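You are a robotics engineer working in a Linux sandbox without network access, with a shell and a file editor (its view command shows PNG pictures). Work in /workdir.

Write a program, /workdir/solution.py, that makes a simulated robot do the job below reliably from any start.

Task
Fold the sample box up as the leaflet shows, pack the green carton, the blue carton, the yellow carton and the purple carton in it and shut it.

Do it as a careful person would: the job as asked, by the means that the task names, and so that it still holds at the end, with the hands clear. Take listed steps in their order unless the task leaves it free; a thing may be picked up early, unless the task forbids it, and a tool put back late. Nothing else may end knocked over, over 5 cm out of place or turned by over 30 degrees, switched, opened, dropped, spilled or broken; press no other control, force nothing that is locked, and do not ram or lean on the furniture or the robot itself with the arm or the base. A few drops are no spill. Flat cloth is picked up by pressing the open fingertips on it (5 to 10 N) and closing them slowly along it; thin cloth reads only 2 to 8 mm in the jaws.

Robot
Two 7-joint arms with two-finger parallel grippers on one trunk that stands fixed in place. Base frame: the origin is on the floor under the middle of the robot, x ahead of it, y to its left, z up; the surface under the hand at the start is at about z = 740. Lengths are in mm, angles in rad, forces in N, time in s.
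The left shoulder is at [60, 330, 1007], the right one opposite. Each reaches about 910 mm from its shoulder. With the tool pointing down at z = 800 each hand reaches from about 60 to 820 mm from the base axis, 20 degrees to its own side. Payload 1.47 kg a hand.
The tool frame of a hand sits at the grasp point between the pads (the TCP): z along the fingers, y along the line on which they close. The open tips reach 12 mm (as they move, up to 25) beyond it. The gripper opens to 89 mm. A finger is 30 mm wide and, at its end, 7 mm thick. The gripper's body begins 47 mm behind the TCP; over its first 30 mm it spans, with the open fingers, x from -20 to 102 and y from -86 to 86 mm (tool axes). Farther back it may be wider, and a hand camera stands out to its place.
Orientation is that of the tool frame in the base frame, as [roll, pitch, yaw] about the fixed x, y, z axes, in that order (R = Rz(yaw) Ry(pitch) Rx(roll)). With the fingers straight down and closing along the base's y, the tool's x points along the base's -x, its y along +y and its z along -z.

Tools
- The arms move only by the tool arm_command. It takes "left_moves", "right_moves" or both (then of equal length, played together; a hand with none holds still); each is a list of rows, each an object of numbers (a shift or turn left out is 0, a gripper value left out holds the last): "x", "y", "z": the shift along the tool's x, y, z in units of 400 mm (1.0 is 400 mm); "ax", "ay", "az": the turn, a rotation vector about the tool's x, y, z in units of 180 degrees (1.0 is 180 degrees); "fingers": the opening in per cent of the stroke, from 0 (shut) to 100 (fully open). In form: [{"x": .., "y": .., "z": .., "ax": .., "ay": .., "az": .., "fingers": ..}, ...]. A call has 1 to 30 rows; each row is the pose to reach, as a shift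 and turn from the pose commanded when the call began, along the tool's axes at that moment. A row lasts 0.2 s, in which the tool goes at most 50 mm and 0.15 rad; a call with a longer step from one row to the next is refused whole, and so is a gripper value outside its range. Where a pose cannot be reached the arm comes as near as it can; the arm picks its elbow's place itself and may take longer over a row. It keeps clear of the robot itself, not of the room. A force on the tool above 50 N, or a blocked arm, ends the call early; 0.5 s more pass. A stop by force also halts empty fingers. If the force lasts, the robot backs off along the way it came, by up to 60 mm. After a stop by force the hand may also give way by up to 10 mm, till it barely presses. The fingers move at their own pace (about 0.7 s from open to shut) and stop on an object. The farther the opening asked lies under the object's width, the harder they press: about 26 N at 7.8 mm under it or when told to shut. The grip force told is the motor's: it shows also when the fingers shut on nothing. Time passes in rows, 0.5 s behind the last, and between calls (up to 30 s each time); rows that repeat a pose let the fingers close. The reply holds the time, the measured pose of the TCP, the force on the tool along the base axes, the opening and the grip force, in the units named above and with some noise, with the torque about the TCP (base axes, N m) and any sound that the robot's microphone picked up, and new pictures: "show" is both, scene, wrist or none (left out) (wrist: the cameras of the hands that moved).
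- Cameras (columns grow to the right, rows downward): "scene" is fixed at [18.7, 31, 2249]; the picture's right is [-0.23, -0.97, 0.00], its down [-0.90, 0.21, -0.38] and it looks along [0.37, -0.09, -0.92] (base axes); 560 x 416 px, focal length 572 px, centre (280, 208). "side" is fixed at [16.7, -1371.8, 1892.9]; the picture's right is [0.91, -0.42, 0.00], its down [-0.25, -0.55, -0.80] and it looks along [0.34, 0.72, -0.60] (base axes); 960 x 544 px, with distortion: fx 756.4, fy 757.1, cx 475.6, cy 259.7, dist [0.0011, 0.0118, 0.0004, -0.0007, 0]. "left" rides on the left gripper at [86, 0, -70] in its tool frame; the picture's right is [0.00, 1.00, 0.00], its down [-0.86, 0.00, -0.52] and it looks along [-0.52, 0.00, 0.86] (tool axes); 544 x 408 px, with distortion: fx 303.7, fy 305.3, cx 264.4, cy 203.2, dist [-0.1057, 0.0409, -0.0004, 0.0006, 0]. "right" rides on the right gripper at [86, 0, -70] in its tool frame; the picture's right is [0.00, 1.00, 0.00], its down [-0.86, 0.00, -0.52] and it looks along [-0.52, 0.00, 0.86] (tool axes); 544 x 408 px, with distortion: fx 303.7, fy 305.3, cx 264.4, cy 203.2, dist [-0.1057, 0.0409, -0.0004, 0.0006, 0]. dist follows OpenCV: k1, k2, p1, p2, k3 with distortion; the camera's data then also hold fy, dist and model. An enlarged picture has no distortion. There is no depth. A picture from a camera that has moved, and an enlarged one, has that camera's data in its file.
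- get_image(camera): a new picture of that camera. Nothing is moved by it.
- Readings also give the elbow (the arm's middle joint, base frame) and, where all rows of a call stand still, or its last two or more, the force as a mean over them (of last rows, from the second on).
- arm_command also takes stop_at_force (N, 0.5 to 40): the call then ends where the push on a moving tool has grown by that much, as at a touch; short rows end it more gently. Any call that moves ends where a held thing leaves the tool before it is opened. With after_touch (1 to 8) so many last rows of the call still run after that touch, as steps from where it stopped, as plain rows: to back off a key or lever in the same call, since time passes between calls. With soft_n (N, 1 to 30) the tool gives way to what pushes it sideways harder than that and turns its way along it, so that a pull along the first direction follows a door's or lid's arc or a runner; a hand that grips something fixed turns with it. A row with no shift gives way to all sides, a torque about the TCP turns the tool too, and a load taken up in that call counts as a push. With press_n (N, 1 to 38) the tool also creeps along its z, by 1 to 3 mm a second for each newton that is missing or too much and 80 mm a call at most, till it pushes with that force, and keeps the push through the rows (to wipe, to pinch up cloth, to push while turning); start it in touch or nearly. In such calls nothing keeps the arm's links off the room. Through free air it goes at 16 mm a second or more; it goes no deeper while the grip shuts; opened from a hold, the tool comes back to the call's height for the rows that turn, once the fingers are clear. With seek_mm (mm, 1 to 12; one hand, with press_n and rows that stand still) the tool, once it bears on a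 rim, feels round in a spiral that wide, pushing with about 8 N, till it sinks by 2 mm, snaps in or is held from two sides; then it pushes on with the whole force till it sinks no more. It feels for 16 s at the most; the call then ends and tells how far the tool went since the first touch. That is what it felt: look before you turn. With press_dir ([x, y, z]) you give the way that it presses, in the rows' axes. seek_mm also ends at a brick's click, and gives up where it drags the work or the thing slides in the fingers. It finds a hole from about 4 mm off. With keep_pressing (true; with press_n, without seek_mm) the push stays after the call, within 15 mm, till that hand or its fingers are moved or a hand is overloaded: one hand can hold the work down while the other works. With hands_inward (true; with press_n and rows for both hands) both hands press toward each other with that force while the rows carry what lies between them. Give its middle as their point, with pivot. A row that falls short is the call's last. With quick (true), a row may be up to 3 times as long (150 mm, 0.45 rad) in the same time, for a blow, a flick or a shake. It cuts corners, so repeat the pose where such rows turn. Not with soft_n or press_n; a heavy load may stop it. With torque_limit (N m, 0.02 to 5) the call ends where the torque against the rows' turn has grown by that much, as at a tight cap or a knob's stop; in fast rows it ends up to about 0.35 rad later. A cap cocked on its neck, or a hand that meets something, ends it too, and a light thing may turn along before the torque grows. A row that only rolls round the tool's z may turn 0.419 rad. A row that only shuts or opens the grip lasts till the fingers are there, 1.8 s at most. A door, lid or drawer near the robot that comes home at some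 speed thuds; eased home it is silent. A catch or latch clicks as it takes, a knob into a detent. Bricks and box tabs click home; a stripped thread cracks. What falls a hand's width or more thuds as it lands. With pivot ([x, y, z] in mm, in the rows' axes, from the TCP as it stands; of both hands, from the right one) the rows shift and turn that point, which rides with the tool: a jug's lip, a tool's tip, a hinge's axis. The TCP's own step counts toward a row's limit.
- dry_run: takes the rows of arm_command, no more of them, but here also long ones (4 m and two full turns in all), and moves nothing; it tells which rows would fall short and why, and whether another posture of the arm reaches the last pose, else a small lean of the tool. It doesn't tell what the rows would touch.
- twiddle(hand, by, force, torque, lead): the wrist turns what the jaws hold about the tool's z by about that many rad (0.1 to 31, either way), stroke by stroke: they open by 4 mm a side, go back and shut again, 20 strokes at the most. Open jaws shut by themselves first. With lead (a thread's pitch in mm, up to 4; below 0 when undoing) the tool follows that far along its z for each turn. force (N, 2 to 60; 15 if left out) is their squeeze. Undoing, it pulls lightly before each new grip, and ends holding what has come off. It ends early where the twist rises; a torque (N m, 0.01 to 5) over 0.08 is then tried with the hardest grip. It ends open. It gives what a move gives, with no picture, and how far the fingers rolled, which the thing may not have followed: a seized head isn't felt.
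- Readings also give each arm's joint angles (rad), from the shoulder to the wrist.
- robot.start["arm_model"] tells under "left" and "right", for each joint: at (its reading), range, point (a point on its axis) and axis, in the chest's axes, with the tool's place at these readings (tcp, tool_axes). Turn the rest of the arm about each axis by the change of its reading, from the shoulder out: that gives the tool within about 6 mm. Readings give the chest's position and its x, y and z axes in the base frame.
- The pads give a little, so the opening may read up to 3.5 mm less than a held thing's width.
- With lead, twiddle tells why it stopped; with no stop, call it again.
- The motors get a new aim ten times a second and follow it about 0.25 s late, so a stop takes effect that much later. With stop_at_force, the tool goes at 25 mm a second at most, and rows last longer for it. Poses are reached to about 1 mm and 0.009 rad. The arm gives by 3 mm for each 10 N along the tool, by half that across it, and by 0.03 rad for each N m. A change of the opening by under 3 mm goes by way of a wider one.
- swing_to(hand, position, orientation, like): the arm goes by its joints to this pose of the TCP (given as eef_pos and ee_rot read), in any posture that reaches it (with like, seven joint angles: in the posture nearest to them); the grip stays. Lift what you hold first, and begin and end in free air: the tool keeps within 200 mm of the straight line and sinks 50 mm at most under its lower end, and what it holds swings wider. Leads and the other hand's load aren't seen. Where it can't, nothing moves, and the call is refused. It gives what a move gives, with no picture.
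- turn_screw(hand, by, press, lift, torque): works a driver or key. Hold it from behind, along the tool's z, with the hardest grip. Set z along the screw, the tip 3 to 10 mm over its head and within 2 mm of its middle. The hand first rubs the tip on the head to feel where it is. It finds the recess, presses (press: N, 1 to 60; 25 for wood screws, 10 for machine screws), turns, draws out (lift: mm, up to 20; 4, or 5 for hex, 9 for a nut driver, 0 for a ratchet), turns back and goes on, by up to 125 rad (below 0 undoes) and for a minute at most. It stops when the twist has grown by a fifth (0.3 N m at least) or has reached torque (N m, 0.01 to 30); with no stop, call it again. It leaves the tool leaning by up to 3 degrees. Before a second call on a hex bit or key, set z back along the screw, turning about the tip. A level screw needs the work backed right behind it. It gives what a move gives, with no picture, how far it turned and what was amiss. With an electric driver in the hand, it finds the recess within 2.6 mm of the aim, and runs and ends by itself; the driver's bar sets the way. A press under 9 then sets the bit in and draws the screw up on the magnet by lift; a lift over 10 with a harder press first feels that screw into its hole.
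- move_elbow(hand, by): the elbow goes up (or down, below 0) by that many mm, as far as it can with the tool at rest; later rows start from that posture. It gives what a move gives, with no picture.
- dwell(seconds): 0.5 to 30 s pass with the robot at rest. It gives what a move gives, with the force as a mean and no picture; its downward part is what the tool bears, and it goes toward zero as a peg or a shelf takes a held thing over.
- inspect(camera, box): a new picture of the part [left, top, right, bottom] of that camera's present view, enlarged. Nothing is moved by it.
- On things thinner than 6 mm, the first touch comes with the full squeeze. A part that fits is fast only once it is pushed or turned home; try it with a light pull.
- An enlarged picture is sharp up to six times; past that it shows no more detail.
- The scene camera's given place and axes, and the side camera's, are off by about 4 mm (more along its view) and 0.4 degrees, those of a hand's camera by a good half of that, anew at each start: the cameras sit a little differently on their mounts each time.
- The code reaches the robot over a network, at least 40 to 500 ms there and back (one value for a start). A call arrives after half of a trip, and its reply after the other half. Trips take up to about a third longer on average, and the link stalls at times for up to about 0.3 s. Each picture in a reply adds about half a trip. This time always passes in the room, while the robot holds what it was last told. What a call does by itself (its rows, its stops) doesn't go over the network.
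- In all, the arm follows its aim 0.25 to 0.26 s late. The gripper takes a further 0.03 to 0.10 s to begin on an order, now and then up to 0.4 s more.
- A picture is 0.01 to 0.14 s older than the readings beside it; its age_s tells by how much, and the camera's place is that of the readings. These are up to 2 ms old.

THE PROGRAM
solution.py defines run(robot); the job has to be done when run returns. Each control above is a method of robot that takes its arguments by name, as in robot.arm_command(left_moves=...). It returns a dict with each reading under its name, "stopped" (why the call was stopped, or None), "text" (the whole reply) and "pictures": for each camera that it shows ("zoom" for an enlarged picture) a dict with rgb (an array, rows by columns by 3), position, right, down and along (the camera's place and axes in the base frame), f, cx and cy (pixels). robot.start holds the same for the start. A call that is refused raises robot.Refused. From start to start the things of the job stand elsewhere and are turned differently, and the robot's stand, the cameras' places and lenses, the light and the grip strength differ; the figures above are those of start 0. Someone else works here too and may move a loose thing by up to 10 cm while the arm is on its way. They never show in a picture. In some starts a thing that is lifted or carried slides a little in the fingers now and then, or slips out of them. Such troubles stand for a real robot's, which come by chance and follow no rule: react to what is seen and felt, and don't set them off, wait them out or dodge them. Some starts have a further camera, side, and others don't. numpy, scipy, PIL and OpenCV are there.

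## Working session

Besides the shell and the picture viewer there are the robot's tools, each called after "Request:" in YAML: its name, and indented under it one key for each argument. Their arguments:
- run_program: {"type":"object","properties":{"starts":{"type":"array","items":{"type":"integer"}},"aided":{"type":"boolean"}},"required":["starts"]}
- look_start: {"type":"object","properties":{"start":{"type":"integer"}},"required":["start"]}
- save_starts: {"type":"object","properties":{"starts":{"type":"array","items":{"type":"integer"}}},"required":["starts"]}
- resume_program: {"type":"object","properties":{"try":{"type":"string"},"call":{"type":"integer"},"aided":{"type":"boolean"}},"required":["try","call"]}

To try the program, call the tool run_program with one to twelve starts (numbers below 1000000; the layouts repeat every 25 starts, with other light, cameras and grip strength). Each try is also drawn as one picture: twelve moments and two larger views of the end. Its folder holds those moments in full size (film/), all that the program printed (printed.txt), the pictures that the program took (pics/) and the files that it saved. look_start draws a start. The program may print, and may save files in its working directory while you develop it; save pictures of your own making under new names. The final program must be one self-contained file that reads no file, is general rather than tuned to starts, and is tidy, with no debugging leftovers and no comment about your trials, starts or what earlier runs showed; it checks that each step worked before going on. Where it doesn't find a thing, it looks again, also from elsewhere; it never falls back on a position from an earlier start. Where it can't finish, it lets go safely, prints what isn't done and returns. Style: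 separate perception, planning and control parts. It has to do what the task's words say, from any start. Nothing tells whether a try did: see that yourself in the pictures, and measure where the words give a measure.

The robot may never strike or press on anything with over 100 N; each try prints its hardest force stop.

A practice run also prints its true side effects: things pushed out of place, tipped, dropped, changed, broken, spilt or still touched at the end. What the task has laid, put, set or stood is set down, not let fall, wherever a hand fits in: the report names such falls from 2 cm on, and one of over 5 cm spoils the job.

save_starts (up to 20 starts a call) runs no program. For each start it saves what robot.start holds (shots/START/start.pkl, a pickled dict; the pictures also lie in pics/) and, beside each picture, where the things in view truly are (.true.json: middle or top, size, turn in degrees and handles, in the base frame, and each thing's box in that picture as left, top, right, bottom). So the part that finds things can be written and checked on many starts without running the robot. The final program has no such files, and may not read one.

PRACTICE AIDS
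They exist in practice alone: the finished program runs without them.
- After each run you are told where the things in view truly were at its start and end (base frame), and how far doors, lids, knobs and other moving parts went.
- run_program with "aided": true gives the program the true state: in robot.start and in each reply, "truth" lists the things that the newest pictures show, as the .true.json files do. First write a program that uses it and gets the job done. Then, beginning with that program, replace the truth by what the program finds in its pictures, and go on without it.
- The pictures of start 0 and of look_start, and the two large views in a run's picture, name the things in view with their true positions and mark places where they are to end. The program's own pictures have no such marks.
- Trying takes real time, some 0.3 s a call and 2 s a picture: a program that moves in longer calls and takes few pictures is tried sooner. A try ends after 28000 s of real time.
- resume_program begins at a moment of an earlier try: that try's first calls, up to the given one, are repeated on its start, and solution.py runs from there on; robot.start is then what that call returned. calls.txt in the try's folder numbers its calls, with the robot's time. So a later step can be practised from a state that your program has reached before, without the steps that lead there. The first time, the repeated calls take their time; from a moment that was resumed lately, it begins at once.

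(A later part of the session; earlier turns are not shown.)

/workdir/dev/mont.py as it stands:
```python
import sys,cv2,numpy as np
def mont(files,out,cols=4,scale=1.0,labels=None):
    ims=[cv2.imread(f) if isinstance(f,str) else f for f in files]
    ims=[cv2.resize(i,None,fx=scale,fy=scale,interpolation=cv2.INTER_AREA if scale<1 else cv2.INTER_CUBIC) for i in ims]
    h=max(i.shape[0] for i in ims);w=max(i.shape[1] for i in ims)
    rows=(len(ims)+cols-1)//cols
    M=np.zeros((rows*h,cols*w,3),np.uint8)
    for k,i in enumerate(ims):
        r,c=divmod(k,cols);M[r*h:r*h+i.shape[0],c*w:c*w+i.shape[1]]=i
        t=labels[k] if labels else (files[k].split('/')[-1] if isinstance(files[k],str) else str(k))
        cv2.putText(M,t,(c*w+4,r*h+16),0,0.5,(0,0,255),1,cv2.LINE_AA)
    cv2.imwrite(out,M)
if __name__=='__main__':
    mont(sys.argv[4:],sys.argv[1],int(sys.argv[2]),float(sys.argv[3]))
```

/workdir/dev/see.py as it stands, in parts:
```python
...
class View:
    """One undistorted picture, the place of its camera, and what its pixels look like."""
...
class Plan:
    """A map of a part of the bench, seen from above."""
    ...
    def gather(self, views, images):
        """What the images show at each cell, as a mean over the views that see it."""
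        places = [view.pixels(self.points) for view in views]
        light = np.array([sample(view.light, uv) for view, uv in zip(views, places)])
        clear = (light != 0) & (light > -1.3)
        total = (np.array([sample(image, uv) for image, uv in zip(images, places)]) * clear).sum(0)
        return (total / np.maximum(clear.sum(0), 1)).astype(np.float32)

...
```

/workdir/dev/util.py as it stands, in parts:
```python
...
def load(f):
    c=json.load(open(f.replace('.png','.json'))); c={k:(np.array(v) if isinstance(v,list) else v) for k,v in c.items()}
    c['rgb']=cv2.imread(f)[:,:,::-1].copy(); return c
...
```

Request:
run_program:
  starts: [21]
  aided: true

```text
start 21: the program ran to its end; ended at 18 s after 22 calls; force stops 0; side effects: none; picture: runs/044_start21/film.png
truly, at the start (base frame, mm): sample box middle [392.0, 76.0, 742.0], turned 161.0 degrees; green carton middle [610.0, 322.0, 750.0], turned -50.0 degrees; sample box inside top [392.0, 75.0, 743.0], turned 161.0 degrees; blue carton middle [366.0, 302.0, 750.0], turned -175.0 degrees; yellow carton middle [521.0, -268.0, 750.0], turned -91.0 degrees; purple carton middle [319.0, -286.0, 750.0], turned -29.0 degrees; sample box inner wall middle [430.0, 188.0, 742.0], turned to 0.0 degrees (shut 90.0, open 0.0); sample box wall top middle [424.0, 169.0, 742.0], turned to 0.0 degrees (shut 90.0, open 0.0); sample box front wall middle [417.0, 149.0, 742.0], turned to -0.0 degrees (shut 90.0, open 0.0); box leaflet middle [749.0, -64.0, 873.0], turned -87.0 degrees; sample box left lid wing middle [453.0, -103.0, 742.0], turned to 0.0 degrees (shut 90.0, open 0.0); sample box left front ear middle [534.0, 110.0, 742.0], turned to -0.0 degrees (shut 90.0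, open 0.0); sample box right front ear middle [300.0, 189.0, 742.0], turned to -0.0 degrees (shut 90.0, open 0.0); sample box left back ear middle [486.0, -35.0, 742.0], turned to 0.0 degrees (shut 90.0, open 0.0); sample box left side middle [510.0, 37.0, 742.0], turned to -0.0 degrees (shut 90.0, open 0.0); sample box right side middle [275.0, 116.0, 742.0], turned to -0.0 degrees (shut 90.0, open 0.0)
truly, at the end (base frame, mm): sample box middle [392.0, 76.0, 742.0], turned 161.0 degrees; green carton middle [610.0, 322.0, 750.0], turned -50.0 degrees; sample box inside top [392.0, 75.0, 743.0], turned 161.0 degrees; blue carton middle [366.0, 302.0, 750.0], turned -175.0 degrees; yellow carton middle [521.0, -268.0, 750.0], turned -91.0 degrees; purple carton middle [319.0, -286.0, 750.0], turned -29.0 degrees; sample box inner wall middle [430.0, 188.0, 742.0], turned to 0.0 degrees (shut 90.0, open 0.0); sample box right front ear middle [300.0, 189.0, 742.0], turned to -0.0 degrees (shut 90.0, open 0.0); sample box wall top middle [424.0, 169.0, 742.0], turned to 0.0 degrees (shut 90.0, open 0.0); sample box front wall middle [417.0, 149.0, 742.0], turned to -0.0 degrees (shut 90.0, open 0.0); sample box lid flap middle [324.0, -128.0, 742.0], turned to -0.0 degrees (shut 90.0, open 0.0); black plug middle [364.0, -482.0, 746.0], turned 177.0 degrees; green plug middle [327.0, -482.0, 746.0], turned 177.0 degrees; blue plug middle [401.0, -494.0, 746.0], turned 177.0 degrees; sample box left lid wing middle [453.0, -103.0, 742.0], turned to 0.0 degrees (shut 90.0, open 0.0); sample box right side middle [275.0, 116.0, 742.0], turned to -0.0 degrees (shut 90.0, open 0.0)
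truly, parts that move: sample box inner wall turns from 90 (shut) to 0 (open) degrees: 0 at the start, 0 to 0 on the way, 0 at the end; sample box wall top turns from 90 (shut) to 0 (open) degrees: 0 at the start, 0 to 0 on the way, 0 at the end; sample box front wall turns from 90 (shut) to 0 (open) degrees: -0 at the start, -0 to -0 on the way, -0 at the end; sample box left lid wing turns from 90 (shut) to 0 (open) degrees: 0 at the start, 0 to 0 on the way, 0 at the end; sample box left front ear turns from 90 (shut) to 0 (open) degrees: -0 at the start, -0 to -0 on the way, -0 at the end; sample box right front ear turns from 90 (shut) to 0 (open) degrees: -0 at the start, -0 to -0 on the way, -0 at the end; sample box left back ear turns from 90 (shut) to 0 (open) degrees: 0 at the start, 0 to 0 on the way, 0 at the end; sample box left side turns from 90 (shut) to 0 (open) degrees: -0 at the start, -0 to -0 on the way, -0 at the end
-- 321 -20
f1 | right hand would fall short: row 4, 5, 6 (row 4: the arm would meet the robot's body; short by 19.0 mm and 0.0 rad; another posture of the arm reaches the last pose)
f1 open -1 | every row is in reach
f1 open 1 | every row is in reach
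f2 | every row is in reach
arc | left hand would fall short: row 2 (row 2: the arm would meet the robot's body; short by 2.0 mm and 0.07 rad; another posture of the arm reaches the last pose)
tuck | every row is in reach
-- 321 -70
f1 | right hand would fall short: row 4, 5, 6 (row 4: the arm would meet the robot's body; short by 19.0 mm and 0.0 rad; another posture of the arm reaches the last pose)
f1 open -1 | every row is in reach
f1 open 1 | right hand would fall short: row 5, 6 (row 5: the arm would meet the robot's body; short by 5.0 mm and 0.0 rad; another posture of the arm reaches the last pose)
f2 | every row is in reach
arc | left hand would fall short: row 2 (row 2: joint 7 at its end (1 is at the shoulder); short by 2.0 mm and 0.052 rad; another posture of the arm reaches the last pose)
tuck | every row is in reach
-- 371 -20
f1 | every row is in reach
f1 open -1 | every row is in reach
f1 open 1 | every row is in reach
f2 | every row is in reach
arc | every row is in reach
tuck | every row is in reach
-- 497 -20
far | right hand would fall short: row 6 (row 6: the arm is stretched; short by 6.0 mm and 0.0 rad; another posture of the arm reaches the last pose)
-- 482 -40
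far | every row is in reach
```

```bash
cd /workdir && grep -v '^   !' runs/021_start0/printed.txt | cut -c1-190 | head -60; echo; grep -v '^   !' runs/023_start0/printed.txt | cut -c1-190 | head -40
```

```text
raise tip [  58.2 -146.3  -22.2] F [ 0.6 -3.9 -0.5] w 0.0 Fo [-1.6 -1.6 25.3] o [-34.4  20.3   3.2]
   lbe=94 ls=88 rfe=91 bw=0 lfe=91 rbe=93 fw=-0 wt=-0 lid=-0 iw=-1 box [447.0, -20.0, 741.0] -90.0 0
raise tip [ 58.  -72.3  57.5] F [-0.4 -2.5 -0.7] w 0.0 Fo [-0.9 -1.1 23.5] o [-34.2  20.7   3.1]
   lbe=94 ls=88 rs=88 rfe=91 bw=0 lfe=91 rbe=93 fw=89 wt=5 iw=4 box [448.0, -20.0, 741.0] -89.0 0
raise tip [ 57.8 -51.6  51.5] F [ 0.9 -7.2  3.8] w 0.0 Fo [ 0.1  1.1 22.5] o [-34.2  22.4   3.4]
   lbe=94 ls=88 rs=88 rfe=116 bw=0 lfe=116 rbe=93 fw=92 wt=43 iw=11 box [449.0, -21.0, 741.0] -89.0 0
raise tip [ 57.1 -39.8  39.3] F [ 0.1 -2.6  6.9] w 0.0 Fo [-0.4  1.1 24.4] o [-34.2  22.4   3.3]
   lbe=94 ls=88 rs=88 rfe=112 bw=0 lfe=112 rbe=93 fw=92 wt=78 iw=10 box [450.0, -21.0, 741.0] -89.0 0
  rest lbe=94 ls=88 rfe=91 bw=0 lfe=91 rbe=93 fw=51 wt=38 lid=-0 iw=2 box [450.0, -21.0, 741.0] -89.0 0
roll tip [ 45.  -44.1  55.1] F [-0.7 -0.6  1.4] w 50.5 Fo [ 0.5  0.4 25. ] o [-34.2  20.    3.3]
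   lbe=94 ls=88 rs=88 rfe=91 bw=0 lfe=91 rbe=93 fw=84 wt=54 iw=3 box [450.0, -21.0, 741.0] -89.0 0
roll tip [ 44.8 -29.   39. ] F [ 2.7 -2.3  4.1] w 37.0 Fo [-0.8  0.1 25.7] o [-34.2  20.    3.3]
   lbe=94 ls=88 rs=88 rfe=90 bw=0 lfe=91 rbe=93 fw=91 wt=80 iw=9 box [450.0, -21.0, 741.0] -89.0 0
roll tip [ 44.4 -31.8  26.4] F [ 1.4 -2.5  6.7] w 30.7 Fo [-1.1  1.  24. ] o [-34.2  20.    3.3]
   lbe=94 ls=90 rs=90 rfe=90 bw=0 lfe=90 rbe=93 fw=91 wt=98 iw=17 box [450.0, -20.0, 741.0] -89.0 0
roll tip [ 44.3 -41.6  18.2] F [3.3 0.2 9.1] w 19.4 Fo [-0.9  0.  25. ] o [-34.2  20.1   3.3]
   lbe=94 ls=90 rs=90 rfe=90 bw=0 lfe=90 rbe=93 fw=90 wt=98 iw=52 box [450.0, -20.0, 741.0] -89.0 0
roll tip [ 43.9 -42.4  17.8] F [1.7 0.3 9.7] w 18.3 Fo [-1.   0.9 24. ] o [-34.3  20.1   3.3]
   lbe=94 ls=90 rs=90 rfe=90 bw=0 lfe=90 rbe=93 fw=90 wt=98 iw=54 box [450.0, -20.0, 741.0] -89.0 0
roll tip [ 43.9 -42.8  17.8] F [ 0.6 -0.4 10.1] w 18.3 Fo [-0.8  1.1 25.4] o [-34.3  20.1   3.3]
   lbe=94 ls=90 rs=90 rfe=90 bw=0 lfe=90 rbe=93 fw=90 wt=98 iw=54 box [450.0, -20.0, 741.0] -89.0 0
  done lbe=94 ls=90 rs=90 rfe=89 bw=0 lfe=89 rbe=93 fw=52 wt=56 iw=28 box [449.0, -21.0, 741.0] -89.0 0

roll tip [ 48.9 -29.3   8.3] F [-0.   4.   6.9] w 40.1 Fo [-1.9 -6.1 36.1] o [-33.8  20.6   2.9]
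2.4
   lbe=94 ls=90 bw=0 lfe=90 iw=47 fw=91 wt=98 rfe=90 rbe=93 rs=90 box [450.0, -21.0, 741.0] -89.0 0
roll tip [ 48.9 -39.2  12.9] F [ 3.4  3.9 13.3] w 25.4 Fo [-1.7 -5.6 36.5] o [-33.8  20.6   2.9]
25.9
   lbe=94 ls=90 bw=0 lfe=90 iw=56 fw=91 wt=96 rfe=90 rbe=93 rs=90 box [450.0, -21.0, 741.0] -89.0 0
roll tip [ 48.8 -40.7  13.6] F [1.6 7.7 9.7] w 24.2 Fo [-2.3 -5.9 37. ] o [-33.8  20.6   2.9]
25.8
   lbe=94 ls=90 bw=0 lfe=90 iw=63 fw=90 wt=92 rfe=90 rbe=93 rs=90 box [450.0, -21.0, 741.0] -89.0 0
roll tip [ 48.9 -45.1  14.7] F [2.2 9.7 9. ] w 20.6 Fo [-2.2 -6.2 37.5] o [-33.8  20.5   2.8]
25.1
   lbe=94 ls=90 bw=0 lfe=90 iw=92 fw=90 wt=74 rfe=90 rbe=93 rs=90 box [450.0, -21.0, 741.0] -89.0 0
roll tip [ 48.9 -52.2  16.1] F [ 0.1 14.1  6.3] w 12.8 Fo [-1.9 -6.5 36.2] o [-33.7  20.3   2.9]
25.7
   lbe=94 ls=90 bw=0 lfe=90 iw=110 fw=90 wt=70 rfe=90 rbe=93 rs=90 box [449.0, -21.0, 741.0] -89.0 0
roll tip [ 48.7 -51.9  15.8] F [ 4.6 -6.5 20. ] w 9.6 Fo [-2.9 -5.  36.4] o [-33.6  20.4   2.9]
26.3
   lbe=94 ls=90 bw=0 lfe=90 iw=109 fw=90 wt=71 rfe=90 rbe=93 rs=90 box [449.0, -21.0, 741.0] -89.0 0
  done lbe=94 ls=90 bw=0 lfe=89 iw=104 fw=89 wt=75 rfe=89 rbe=93 rs=90 box [450.0, -21.0, 741.0] -89.0 0
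```

```bash
cd /workdir && grep -v '^   !' runs/040_start0/printed.txt | cut -c1-200 | head -70; echo; cat runs/042_start0/printed.txt | cut -c1-200 | head -40
```

```text
seat tip [ 50.  -52.9  36.9] F [ 9.5 -9.2 30. ] w 0.0 Fo [-1.2 -4.  36.5] o [-34.4  20.3   3.1]
  lbe=94 ls=90 bw=0 wt=93 iw=86 fw=91 rs=90 rbe=93 lid=-0 llw=-0 box [450.0, -21.0, 741.0] -89.0 0
 seated lbe=94 ls=90 bw=0 wt=93 rfe=89 iw=86 fw=89 rs=90 rbe=93 lid=-0 box [450.0, -21.0, 741.0] -89.0 0
hold tip [-29.4 -20.5   5.5] F [-4.8 -4.6 32.2] w 0.4 Fo [ 0.8 -0.9  0.1] o [149.6  -0.2 109.5]
  n 31.1
held lbe=94 ls=90 bw=0 wt=93 rfe=89 iw=86 fw=89 rs=90 rbe=93 lid=-0 box [451.0, -21.0, 741.0] -89.0 0
edge tip [126.2 186.8   0.8] F [ 2.8  8.8 -0.1] w 51.8 Fo [-4.4 -5.3 33.4] o [-29.4 -22.    5.6]
 lifted lbe=93 ls=90 bw=34 wt=93 iw=86 fw=89 rbe=93 lid=58 rlw=2 lf=-0 box [450.0, -22.0, 741.0] -90.0 0
 rest lbe=93 ls=90 bw=14 wt=93 iw=86 fw=89 rs=90 rbe=93 lid=26 rlw=1 box [450.0, -22.0, 741.0] -90.0 0
 upright lbe=93 ls=90 bw=48 wt=93 iw=86 fw=89 rbe=93 lid=54 rlw=1 lf=1 box [450.0, -23.0, 741.0] -90.0 0
pinch tip [ 70.   64.8 125.3] F [-1.1  2.5  3.1] w 4.1 Fo [-3.9 -4.6 30.8] o [-29.2 -21.    5.6]
  lbe=93 ls=90 bw=47 wt=93 iw=86 fw=89 rbe=93 lid=53 rlw=1 lf=-9 box [450.0, -23.0, 741.0] -90.0 0
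None
pull tip [ 71.   39.2 132.9] F [-2.6  3.2 -7.6] w 3.4 Fo [-3.2 -4.  29.5] o [-28.6 -21.3   5.7]
  lbe=93 ls=90 bw=79 wt=93 iw=86 fw=89 lid=25 llw=-0 rlw=1 lf=-4 box [450.0, -23.0, 741.0] -91.0 0
open tip [ 69.8  63.1 135.8] F [-0.1  1.   0.4] w 40.2 Fo [-2.2 -3.3 30.3] o [-28.4 -21.2   5.5]
  lbe=93 ls=90 bw=60 wt=93 iw=86 fw=89 lid=37 llw=-0 rlw=1 lf=-1 box [450.0, -24.0, 741.0] -91.0 0
pinch tip [ 70.4  62.8 133.1] F [-1.1  0.8  2.9] w 3.3 Fo [-2.5 -2.8 30.1] o [-28.4 -21.1   5.5]
  lbe=93 ls=90 bw=59 wt=93 iw=86 fw=89 lid=38 llw=-0 rlw=1 lf=-7 box [450.0, -24.0, 741.0] -91.0 0
down tip [ 69.1 202.9  11.2] F [-0.6  1.9  2.1] w 3.1 Fo [-1.9 -1.9 30.2] o [-28.7 -20.    5.5]
  lbe=93 ls=90 bw=0 wt=93 rfe=89 iw=86 fw=89 lid=5 rlw=1 lf=85 box [451.0, -23.0, 741.0] -90.0 0
free lbe=93 ls=90 wt=93 rfe=89 iw=86 fw=89 rbe=93 lid=10 rlw=1 lf=86 box [451.0, -23.0, 762.0] -90.0 16
hold tip [-54.3 135.3   7.4] F [-1.7 -2.5 13.6] w 0.4 Fo [ 1.4  1.2 -0.5] o [ 70.3 199.8   7.3]
  n 11.999999999999998
held lbe=93 ls=90 bw=9 wt=92 iw=86 rbe=93 lid=10 llw=-0 rlw=1 lf=87 box [451.0, -23.0, 764.0] -90.0 17
over tip [ 36.7 193.9  22. ] F [1.9 5.2 3.2] w 46.4 Fo [-0.5 -3.  10.4] o [-53.3 134.    5.9]
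  lbe=93 ls=90 bw=10 iw=86 rs=90 rbe=93 lid=12 llw=1 rlw=1 lf=94 box [449.0, -18.0, 771.0] -93.0 22
 rest lbe=93 ls=90 bw=10 wt=92 iw=86 rbe=93 lid=12 llw=1 rlw=1 lf=52 box [449.0, -18.0, 771.0] -93.0 22
hold tip [-53.2 134.    5.6] F [-1.5 -5.1 25.9] w 0.4 Fo [ 0.5 -1.2 -0.2] o [ 35.7 205.1  69.1]
  n 33.4
edge tip [132.4 157.2   0.6] F [13.1 -0.2  1.3] w 48.2 Fo [-1.  -4.6 25.9] o [-53.5 134.3   5.6]
lift tip [110.5 158.4  25.9] F [ 5.8 -0.9  8.9] w 46.9 Fo [-2.  -3.7 25.6] o [-53.8 134.4   5.4]
over tip [ 81.2 156.3   9.2] F [1.8 2.4 2.4] w 45.4 Fo [-1.3 -4.6 26.2] o [-53.8 134.5   5.4]
  lbe=93 ls=90 bw=10 iw=86 rs=90 rbe=93 lid=12 llw=1 rlw=164 lf=52 box [449.0, -18.0, 771.0] -93.0 22
wing lbe=93 ls=90 bw=10 iw=86 rs=90 rbe=93 lid=12 llw=1 rlw=97 lf=52 box [449.0, -18.0, 771.0] -93.0 22
hold tip [ 49.7 139.8   5.3] F [ 0.6 -4.5 29.5] w 0.1 Fo [-0.5 -3.  25.1] o [-53.8 134.6   5.4]
  n 32.7
edge tip [-126.4  156.1    0.7] F [-10.9  -2.7   3.8] w 47.3 Fo [ 1.7 -5.3 29.8] o [ 49.7 140.2   5.3]
lift tip [-113.9  155.5   22.8] F [-10.5  -3.4   7.8] w 47.3 Fo [ 0.6 -4.5 29.3] o [ 49.8 140.2   5.3]
over tip [-79.3 156.2  11.4] F [-0.9  0.6  3.5] w 44.8 Fo [ 0.1 -4.4 29.6] o [ 49.9 140.5   5.3]
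  lbe=93 ls=90 bw=10 iw=86 rs=90 rbe=93 lid=12 llw=156 rlw=97 lf=52 box [450.0, -18.0, 771.0] -93.0 22
wing lbe=93 ls=90 bw=10 rfe=89 rs=90 rbe=93 lid=12 llw=92 rlw=97 lf=52 box [450.0, -18.0, 771.0] -93.0 22
free lbe=93 ls=90 bw=11 wt=92 rs=90 rbe=93 lid=14 llw=92 rlw=97 lf=52 box [445.0, -18.0, 741.0] -93.0 0
free lbe=93 ls=90 wt=92 rfe=89 iw=86 fw=89 rs=90 rbe=93 llw=92 rlw=97 box [445.0, -18.0, 741.0] -93.0 0
green w 70.0
 weight [ 0.  0. -1.]
 set tip [-47.1  27.3  12.6] F [ 0.7 -0.4  0. ] w 70.0 Fo [ 0.5  0.4 -0.1] o [259.5 -19.6 170.6]
 packed lbe=93 ls=90 bw=11 wt=92 iw=86 fw=89 rs=90 rbe=93 llw=92 rlw=97 box [445.0, -18.0, 741.0] -93.0 0
  [-47.1  29.1  13. ]
blue w 70.0
 weight [ 0.5  0.3 -0.4]
 set tip [-46.6 -14.3  13.1] F [ 0.7  0.  -0.9] w 70.0 Fo [ 0.3  0.4 -0.4] o [259.4 -19.6 170.6]
 packed lbe=93 ls=90 bw=11 wt=92 iw=86 fw=89 rs=90 rbe=93 llw=92 rlw=97 box [445.0, -18.0, 741.0] -93.0 0
  [-46.1 -15.2  13. ]
yellow w 69.9
 weight [ 0.4  0.5 -0.7]
 set tip [47.7 27.9 11.8] F [-0.1  0.1 -1.4] w 69.9 Fo [-0.5  0.5 -1.4] o [-258.2  -19.9  170.2]
 packed lbe=93 ls=90 bw=11 wt=92 iw=86 fw=89 rs=90 rbe=93 llw=92 rlw=97 box [445.0, -18.0, 741.0] -93.0 0
  [46.9 28.3 13. ]
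purple w 70.4
 weight [ 0.9 -0.2 -0.7]
 set tip [ 48.4 -16.2  14.3] F [-0.3  0.5 -0.6] w 70.4 Fo [-0.3  0.4 -0.1] o [-258.4  -19.7  170.1]
 packed lbe=93 ls=90 bw=11 wt=92 iw=86 fw=89 rs=90 rbe=93 llw=92 rlw=97 box [445.0, -18.0, 741.0] -93.0 0
  [ 48.  -15.7  13. ]
CLOSE 403.6
None
None
edge tip [ 21.6 190.9  28.3] F [0.9 2.9 0.8] w 71.2 Fo [ 0.1 -0.1 -0.4] o [-14.  -77.1  23.5]
  ls=90 bw=9 wt=92 iw=86 fw=89 rbe=93 lid=16 llw=92 rlw=97 lf=58 box [444.0, -18.0, 741.0] -93.0 0
None

start ls=90 rs=90 lbe=93 rbe=93 llw=92 rlw=94 wt=92 iw=86 fw=89 rfe=89 box [443.0, -17.0, 741.0] -93.0 0
edge tip [ 23.3 191.   27. ] F [0.5 1.8 0.9] w 70.8 Fo [-0.3 -1.2 -1.1] o [-13.7 -76.8  23.2]
up tip [ 22.7  68.7 122.3] F [-0.3  0.6  0.5] w 70.4 Fo [-0.6 -1.  -0.1] o [-13.7 -76.7  23.3]
arc tip [ 22.2 -20.3  68.5] F [0.3 0.3 1. ] w 61.4 Fo [-0.2  0.3 -0.2] o [-13.7 -76.6  23.3]
  lbe=93 rbe=93 rlw=94 wt=92 iw=86 fw=89 bw=91 rfe=89 lf=51 lid=67 box [443.0, -17.0, 741.0] -93.0 0
stop tip [ 21.9 -19.7  68.9] F [-0.1  0.5  1.1] w 61.4 Fo [-0.5 -0.5 -0.2] o [33.8 75.4 14. ]
near tip [ 22.1 -61.   63. ] F [-1.4 -0.4  0.8] w 38.1 Fo [ 0.9 -0.   0.2] o [33.6 75.6 13.9]
push tip [ 22.1 -45.3  56.9] F [-0.3 -7.6  2.8] w 38.9 Fo [-0.3  6.8  0.1] o [31.6 77.2 14.6]
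  lbe=89 rbe=93 rlw=94 wt=92 iw=86 fw=89 bw=84 rfe=89 lf=95 lid=76 box [441.0, -16.0, 741.0] -93.0 0
back 1.7414520518993015 err 2.9747139141806116
push tip [ 21.9 -42.8  56.7] F [-0.1 -7.6  2.2] w 39.9 Fo [-0.4  5.3  0.5] o [31.5 77.4 14.6]
  rs=90 rbe=93 rlw=94 wt=92 iw=86 fw=89 bw=83 rfe=89 lf=104 lid=76 box [441.0, -16.0, 741.0] -93.0 0
back 1.935425147589541 err 0.683502897399002
down tip [ 21.7 -43.4  40.7] F [ 0.1 -6.1  1.5] w 39.0 Fo [-1.3  4.9 -0.2] o [31.2 77.4 14.8]
  rs=90 rbe=93 rlw=94 wt=92 iw=86 fw=89 bw=85 rfe=89 lf=108 lid=83 box [442.0, -16.0, 741.0] -93.0 0
9 tip [21.6 -5.2 50.4] F [ 1.8 -7.1  5.4] w 39.9 Fo [-0.1  5.7 -0.9] o [31.2 77.6 14.8]
  rs=90 rbe=93 rlw=94 wt=92 iw=86 fw=89 bw=85 rfe=89 lf=107 lid=84 box [442.0, -16.0, 741.0] -93.0 0
   ! stopped in row 4 (right hand): the held thing left the tool; the commanded pose is now the measured one
6 tip [ 21.6 -14.8  47.4] F [-0.4  2.5  3.4] w 37.9 Fo [ 0.  -0.6  0.1] o [34.6 74.3 14. ]
  rs=90 rbe=93 rlw=94 wt=92 iw=86 fw=89 bw=89 rfe=89 lf=93 lid=84 box [441.0, -16.0, 741.0] -94.0 0
3 tip [ 22.1 -19.2  42.3] F [-0.2  1.6  1.7] w 37.5 Fo [ 0.2 -0.1 -0.1] o [34.2 74.7 14.3]
  rs=90 rbe=93 rlw=94 wt=92 iw=86 fw=89 bw=87 rfe=89 lf=89 lid=90 box [441.0, -16.0, 741.0] -94.0 0
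0 tip [ 21.7 -21.   38.5] F [-0.6 -0.1  2.2] w 37.3 Fo [-0.7  1.8  0.4] o [34.2 74.5 14.2]
  rs=90 rbe=93 rlw=94 wt=92 iw=86 fw=89 bw=87 rfe=89 lf=85 lid=94 box [440.0, -16.0, 741.0] -94.0 0
-3 tip [ 22.3 -20.4  34.6] F [-0.4 -1.   2.7] w 37.3 Fo [0.3 0.2 0.1] o [34.2 74.6 14.3]
  rs=90 rbe=93 rlw=94 wt=92 iw=86 fw=89 bw=87 rfe=89 lf=82 lid=97 box [440.0, -16.0, 741.0] -94.0 0
-6 tip [ 22.2 -18.   32.6] F [0.7 2.  5.7] w 37.9 Fo [ 0.4  0.2 -1.5] o [34.5 74.3 14.2]
  rs=90 rbe=93 rlw=94 wt=92 iw=86 fw=89 bw=87 rfe=89 lf=83 lid=96 box [440.0, -16.0, 741.0] -94.0 0
off rs=90 rbe=93 rlw=94 wt=92 iw=86 fw=89 bw=87 rfe=89 lf=82 lid=97 box [440.0, -16.0, 741.0] -94.0 0
off rs=90 rbe=93 rlw=94 wt=92 iw=86 fw=89 bw=87 rfe=89 lf=82 lid=97 box [440.0, -16.0, 741.0] -94.0 0
end ls=90 rs=90 lbe=89 rbe=93 llw=92 rlw=94 wt=92 bw=87 rfe=89 lid=97 box [440.0, -16.0, 741.0] -94.0 0
```

```bash
cd /workdir && cat runs/*/printed.txt | grep '^   !' | sed 's/[0-9][0-9.]*/N/g' | sort | uniq -c | sort -rn | cut -c1-330 | head -30; ls runs/042_start0 runs/042_start0/pics | head -30; head -5 runs/042_start0/calls.txt; grep -h -A3 "out of reach" runs/02*/printed.txt | cut -c1-250 | head -20
```

```text
     76    ! stops so far: N, the hardest at N N
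     26    ! taken
     15    ! heard: click, click
     13    ! stopped in row N (right hand): the held thing left the tool; the commanded pose is now the measured one
      6    ! right hand out of reach, approached as far as the arm can: row N (row N: the arm would meet the other arm; short by N mm and N rad)
      6    ! right hand out of reach, approached as far as the arm can: row N (row N: the arm is stretched; short by N mm and N rad)
      4    ! left hand out of reach, approached as far as the arm can: row N (row N: the arm would meet the other arm; short by N mm and N rad)
      3    ! stopped in row N (left hand): the force on the tool passed its limit at N N (the readings are from after the stop); the commanded pose is now the measured one
      2    ! right hand out of reach, approached as far as the arm can: row N (row N: the arm would meet the robot's body; short by N mm and N rad)
      1    ! stopped in row N (left hand): the held thing left the tool; the commanded pose is now the measured one
      1    ! right hand out of reach, approached as far as the arm can: row N (row N: joint N, N at its end (N is at the shoulder); short by N mm and N rad)
      1    ! left hand out of reach, approached as far as the arm can: row N (row N: the arm is stretched; short by N mm and N rad)
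      1    ! heard: thud, thud
runs/042_start0:
calls.txt
film
film.png
pics
printed.txt
solution.py

runs/042_start0/pics:
257_zoom.json
257_zoom.png
258_scene.json
258_scene.png
259_side.json
259_side.png
260_zoom.json
260_zoom.png
268_zoom.json
268_zoom.png
272_zoom.json
272_zoom.png
274_zoom.json
274_zoom.png
276_zoom.json
276_zoom.png
278_zoom.json
278_zoom.png
281_zoom.json
281_zoom.png
283_zoom.json
1 3.6 s swing_to
2 7.3 s swing_to
3 7.3 s get_image
4 9.9 s arm_command
5 12.2 s arm_command
   ! right hand out of reach, approached as far as the arm can: row 2 (row 2: joint 3, 7 at its end (1 is at the shoulder); short by 4.0 mm and 0.017 rad)
roll tip [ 45.9 -40.7  96.2] F [ 0.9 -0.2 -0.8] w 44.7 Fo [-0.1  1.4 22.5] o [-34.   20.2   3.3]
   lbe=94 ls=89 rs=89 rfe=91 bw=0 lfe=91 rbe=93 fw=52 wt=42 iw=6 box [449.0, -21.0, 741.0] -89.0 0
roll tip [ 45.8 -26.9  76.7] F [0.9 0.5 1.5] w 37.8 Fo [ 1.   1.8 22.6] o [-34.   20.2   3.3]
--
   ! left hand out of reach, approached as far as the arm can: row 2 (row 2: the arm would meet the other arm; short by 32.0 mm and 0.0 rad)
free lbe=93 ls=90 bw=6 wt=92 rfe=89 iw=87 fw=89 lid=6 rlw=2 lf=-0 box [451.0, -23.0, 755.0] -90.0 11
   ! left hand out of reach, approached as far as the arm can: row 1 (row 1: the arm would meet the other arm; short by 39.0 mm and 0.0 rad)
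hold tip [-45.4 145.    5.2] F [ -3.8 -10.   34.6] w 0.4 Fo [-0.2  0.4  0.7] o [ 55.  197.2   6.6]
held lbe=93 ls=90 bw=6 iw=87 rs=90 rbe=93 lid=8 llw=1 rlw=1 lf=0 box [452.0, -23.0, 760.0] -90.0 13
flap lbe=93 ls=90 bw=6 iw=87 rs=90 rbe=93 lid=8 llw=1 rlw=1 lf=0 box [452.0, -23.0, 760.0] -90.0 13
--
   ! left hand out of reach, approached as far as the arm can: row 1 (row 1: the arm would meet the other arm; short by 42.0 mm and 0.0 rad)
   ! left hand out of reach, approached as far as the arm can: row 1 (row 1: the arm would meet the other arm; short by 5.0 mm and 0.0 rad)
hold tip [-47.3 140.3   5.6] F [  1.  -14.2  35. ] w 0.4 Fo [-0.8  0.6  1. ] o [ 62.2 197.3   7.9]
held lbe=93 ls=90 bw=16 wt=91 iw=88 fw=89 rs=90 rbe=101 lid=10 rlw=1 box [593.0, -10.0, 741.0] -105.0 0
flap lbe=93 ls=90 bw=16 wt=91 iw=88 fw=89 rs=90 rbe=93 lid=10 rlw=1 box [594.0, -10.0, 741.0] -105.0 0
```

```bash
cd /workdir && python3 dev/mont.py dev/m1.png 3 1.0 shots/3/pics/000_left.png shots/15/pics/000_right.png $(ls runs/043_start15/pics/*.png | grep -v 000_ | head -4); ls runs/ | head -3; grep -l "carry\|squeeze" runs/*/printed.txt; cut -c1-200 runs/019_start0/printed.txt | head -60
```

```text
003_start5
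004_start11
005_start11
runs/018_start0/printed.txt
ear tip [-76.9  26.8   9.5] F [ 1.3 -0.4 -0.7] w 32.3 Fo [ 4.1 -0.4 24.7] o [37.3  2.1  3.1]
pinch tip [-98.8  27.6   8.7] F [ 0.1 -0.3 -0.5] w 11.0 Fo [ 3.   0.2 23.6] o [37.1  2.2  3.1]
   ! taken
  ear in rs=94 ls=89 bw=0 fw=0 lfe=-42 lbe=171 rbe=-42 rfe=-42 wt=-0 llw=0 box [446.0, -20.0, 741.0] -90.0 0
ear tip [-77.4 -25.4   9.2] F [-0.2 -0.2 -0.2] w 31.6 Fo [ 2.6 -1.7 24.7] o [37.   2.1  3.1]
pinch tip [-98.7 -25.7   9.2] F [-0.7  0.1 -0.2] w 10.6 Fo [ 2.6 -1.1 24. ] o [37.   2.1  3.1]
  ear in rs=94 ls=90 bw=0 fw=0 lfe=171 lbe=92 rbe=-42 rfe=-42 wt=-0 iw=-0 box [446.0, -20.0, 741.0] -90.0 0
unheld rs=94 ls=88 bw=0 fw=0 lfe=91 lbe=92 rbe=-42 rfe=-42 wt=-0 iw=-0 box [446.0, -20.0, 741.0] -90.0 0
hold tip [-34.1  20.3   3.1] F [-2.4 -1.8 24.9] w 0.0 Fo [ 0.   1.2 -1.2] o [155.5   1.7  90. ]
held rs=94 ls=88 bw=0 fw=0 lfe=91 lbe=92 rbe=-42 rfe=-42 wt=-0 lid=-0 box [447.0, -20.0, 741.0] -90.0 0
ear tip [76.9 26.7  8.9] F [-0.1 -0.3 -0.4] w 31.9 Fo [-1.8 -1.2 24.8] o [-34.5  19.4   3.1]
pinch tip [98.3 26.6  8.2] F [-0.7  0.5  0.1] w 10.2 Fo [-0.9 -1.9 24.6] o [-34.5  19.5   3.1]
  ear in rs=90 ls=88 bw=0 fw=0 lfe=91 lbe=92 rbe=171 rfe=-42 wt=-0 rlw=0 box [447.0, -20.0, 741.0] -90.0 0
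ear tip [ 77.3 -25.5   8.9] F [-0.6 -0.3 -0.3] w 32.3 Fo [-1.2 -2.5 24.2] o [-34.4  19.6   3.1]
pinch tip [ 98.4 -25.8   8.5] F [-0.  -0.3 -0.2] w 10.8 Fo [-2.2 -1.4 24.8] o [-34.4  19.6   3.1]
  ear in rs=90 ls=88 bw=0 fw=0 lfe=91 lbe=92 rbe=91 rfe=171 wt=-0 lid=-0 box [447.0, -20.0, 741.0] -90.0 0
ears rs=89 ls=88 bw=0 fw=0 lfe=91 lbe=92 rbe=91 rfe=91 wt=-0 lid=-0 box [447.0, -20.0, 741.0] -90.0 0
raise tip [  57.2 -134.9   -5.8] F [ -0.  -11.5   8.7] w 90.1 Fo [-0.4 -0.1 22.9] o [-34.5  21.    3.3]
   rs=93 ls=88 bw=0 fw=0 lfe=91 lbe=92 rbe=91 rfe=98 wt=-0 iw=-0 box [449.0, -20.0, 741.0] -89.0 0
raise tip [  59.4 -124.3   22.4] F [ 1.8 -6.4  0.1] w 88.7 Fo [ 0.6  1.3 23.8] o [-34.2  22.3   3.3]
   rs=89 ls=88 bw=0 fw=13 lfe=91 lbe=92 rbe=91 rfe=91 wt=10 iw=8 box [450.0, -21.0, 741.0] -89.0 0
raise tip [ 58.1 -91.4  51.5] F [ 0.8 -5.5  3. ] w 88.7 Fo [-0.4  2.5 23.8] o [-34.6  23.2   3.2]
   rs=89 ls=88 bw=0 fw=32 lfe=91 lbe=92 rbe=91 rfe=91 wt=36 iw=13 box [451.0, -21.0, 741.0] -88.0 0
raise tip [ 58.  -53.8  59.5] F [-1.1 -2.7  4.4] w 88.7 Fo [ 0.1  2.4 23.7] o [-34.6  23.2   3.2]
   rs=89 ls=88 bw=0 fw=75 lfe=91 lbe=92 rbe=91 rfe=91 wt=30 iw=8 box [451.0, -21.0, 741.0] -88.0 0
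  rest ls=88 bw=0 fw=36 lfe=91 lbe=92 rbe=91 rfe=91 wt=16 iw=1 lid=-0 box [451.0, -21.0, 741.0] -88.0 0
roll tip [ 45.2 -73.   62.2] F [ 0.4 -1.7 -1.6] w 43.0 Fo [ 0.2  0.9 23.8] o [-34.5  23.    3.2]
   rs=89 ls=88 bw=0 fw=74 lfe=91 lbe=92 rbe=91 rfe=91 wt=22 iw=3 box [451.0, -21.0, 741.0] -88.0 0
roll tip [ 44.9 -33.4  53. ] F [-1.1 -1.3  5.5] w 43.9 Fo [ 0.2  2.4 24.7] o [-34.5  23.    3.2]
   rs=89 ls=88 bw=0 fw=91 lfe=91 lbe=92 rbe=91 rfe=91 wt=42 iw=11 box [451.0, -21.0, 741.0] -88.0 0
roll tip [ 44.4 -25.7  35.8] F [0.  0.9 7.8] w 40.5 Fo [ 0.3  2.3 24.1] o [-34.5  23.    3.2]
   rs=89 ls=88 bw=0 fw=91 lfe=91 lbe=92 rbe=91 rfe=91 wt=61 iw=11 box [451.0, -21.0, 741.0] -88.0 0
   ! stopped in row 4 (right hand): the held thing left the tool; the commanded pose is now the measured one
roll tip [ 43.8 -32.1  22.2] F [ 0.3 -0.  11.3] w 29.3 Fo [-0.2  2.7 23.2] o [-34.5  22.9   3.2]
   rs=89 ls=88 bw=0 fw=90 lfe=91 lbe=92 rbe=91 rfe=91 wt=58 iw=3 box [451.0, -21.0, 741.0] -88.0 0
roll tip [ 44.  -34.9  19.7] F [ 3.5  0.8 16.5] w 29.3 Fo [-0.1  1.  24.2] o [-34.5  22.9   3.2]
   rs=89 ls=88 bw=0 fw=84 lfe=91 lbe=92 rbe=91 rfe=91 wt=78 iw=3 box [451.0, -21.0, 741.0] -88.0 0
roll tip [ 43.9 -35.4  19.2] F [ 3.4  0.4 16.2] w 29.3 Fo [-0.1  1.3 22.7] o [-34.5  22.9   3.2]
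   rs=89 ls=88 bw=0 fw=83 lfe=91 lbe=92 rbe=91 rfe=91 wt=80 iw=3 box [451.0, -21.0, 741.0] -88.0 0
   ! stopped in row 4 (right hand): the held thing left the tool; the commanded pose is now the measured one
  done rs=89 ls=88 bw=0 fw=75 lfe=91 lbe=92 rbe=91 rfe=91 wt=59 iw=4 box [451.0, -21.0, 741.0] -88.0 0
290 0 every row is in reach
290 10 every row is in reach
290 20 every row is in reach
250 0 every row is in reach
250 10 every row is in reach
250 20 every row is in reach
220 0 every row is in reach
220 10 every row is in reach
220 20 every row is in reach
190 0 every row is in reach
190 10 every row is in reach
190 20 every row is in reach
```

View /workdir/dev/m1.png

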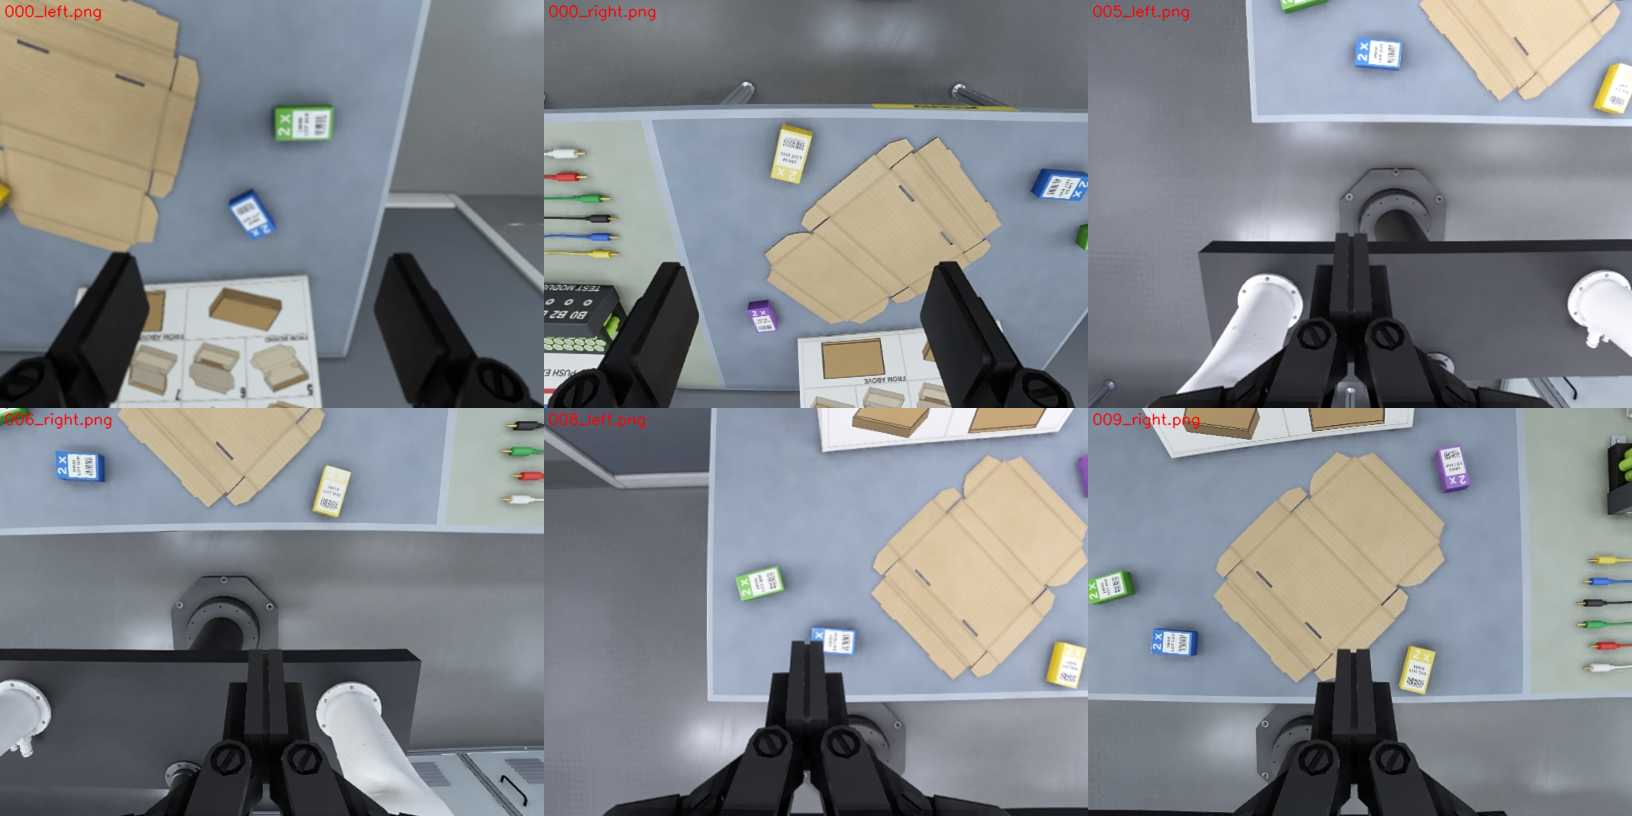

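```bash
cd /workdir
cat > /tmp/t4.py <<'E'
exec(open('/workdir/dev/t_cal.py').read().split("if __name__")[0])
for d in sorted(glob.glob('/workdir/runs/043_*')):
    views=[View(f.split('_')[-1][:-4],load(f),np.zeros(6)) for f in sorted(glob.glob(d+'/pics/*.png')) if '/000_' not in f][:4]
    plan=Plan((160,-320),(480,320),2.0)
    L=np.median(plan.gather(views,[v.light for v in views]),axis=1); W=np.median(plan.gather(views,[v.warmth for v in views]),axis=1)
    e={'t0':347,'13':297,'15':397,'21':197,'t6':297,'t7':397}[d[-2:]]
    k=(plan.xs>e-44)&(plan.xs<e+26)
    print(d[-7:],plan.xs[k][0]); print(' L',' '.join('%3.0f'%(100*x) for x in L[k])); print(' W',' '.join('%3.0f'%(100*x) for x in W[k]))
E
python3 /tmp/t4.py
```

```text
_start0 304.0
 L -40 -40 -39 -39 -39 -38 -38 -38 -41 -37 -37 -36 -35 -34 -33 -33 -32 -32 -32 -32 -30 -24 -16   2  13  14  12   9   5  -1  -4  -4  -4  -4  -4
 W  25  25  25  25  25  25  25  25  25  25  26  26  26  25  25  25  25  25  26  25  23  19  16  13  11  10   9   7   5   3   0   0   0   1   1
start13 254.0
 L -34 -34 -34 -35 -35 -35 -35 -35 -35 -36 -36 -35 -35 -35 -34 -34 -34 -34 -34 -34 -34 -33  -5  16  20  21  21  19  10   3   2   2   2   2   2
 W  28  29  28  28  28  28  28  28  28  29  28  28  28  27  28  28  28  29  29  28  26  19  13   9   6   6   6   4   2  -0  -1  -1  -1  -1  -1
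start15 354.0
 L -30 -30 -30 -29 -28 -27 -27 -28 -28 -29 -29 -29 -29 -30 -30 -31 -31 -31 -31 -31 -31 -21  -3   8  12  13  13  10   4  -0  -1  -1  -1  -1  -1
 W  19  19  19  19  19  19  19  19  19  19  19  19  19  19  19  19  19  19  19  19  17  15  13  12  11  11  10   8   4   2   0   0  -0   0   0
start21 160.0
 L -88 -83 -90 -117   0   0   0   0   0   0   0   0   0 -82 -40 -35 -36 -29 -30  -9  -2  -1   7   8   6   2  -2  -6  -8  -7  -7  -7
 W  17  17  18   6   0   0   0   0   0   0   0   0   0  14  21  24  24  23  19  16  13  10   9   8   6   3   1  -1  -2  -2  -2  -2
_start6 254.0
 L -59 -60 -60 -60 -61 -61 -62 -63 -63 -64 -63 -63 -62 -60 -58 -56 -55 -54 -53 -47 -42 -31 -20  -8   5   8   8   7   4   0  -2  -3  -3  -3  -3
 W  27  27  27  28  28  27  27  27  28  28  28  28  28  29  29  29  29  29  28  28  25  22  18  14  12  10   9   8   6   4   2   2   1   1   1
_start7 354.0
 L -21 -20 -20 -20 -20 -19 -18 -16  -8  -4  -4  -4 -18 -17 -17 -17 -11  -6  -1  -1  -1   1   8  13  18  22  22  19  15  13  10  10  11  10  10
 W  29  29  29  29  29  29  29  29  29  29  29  29  29  29  29  29  29  29  30  29  28  24  20  16  13  11  10   9   7   5   3   2   2   2   3
```

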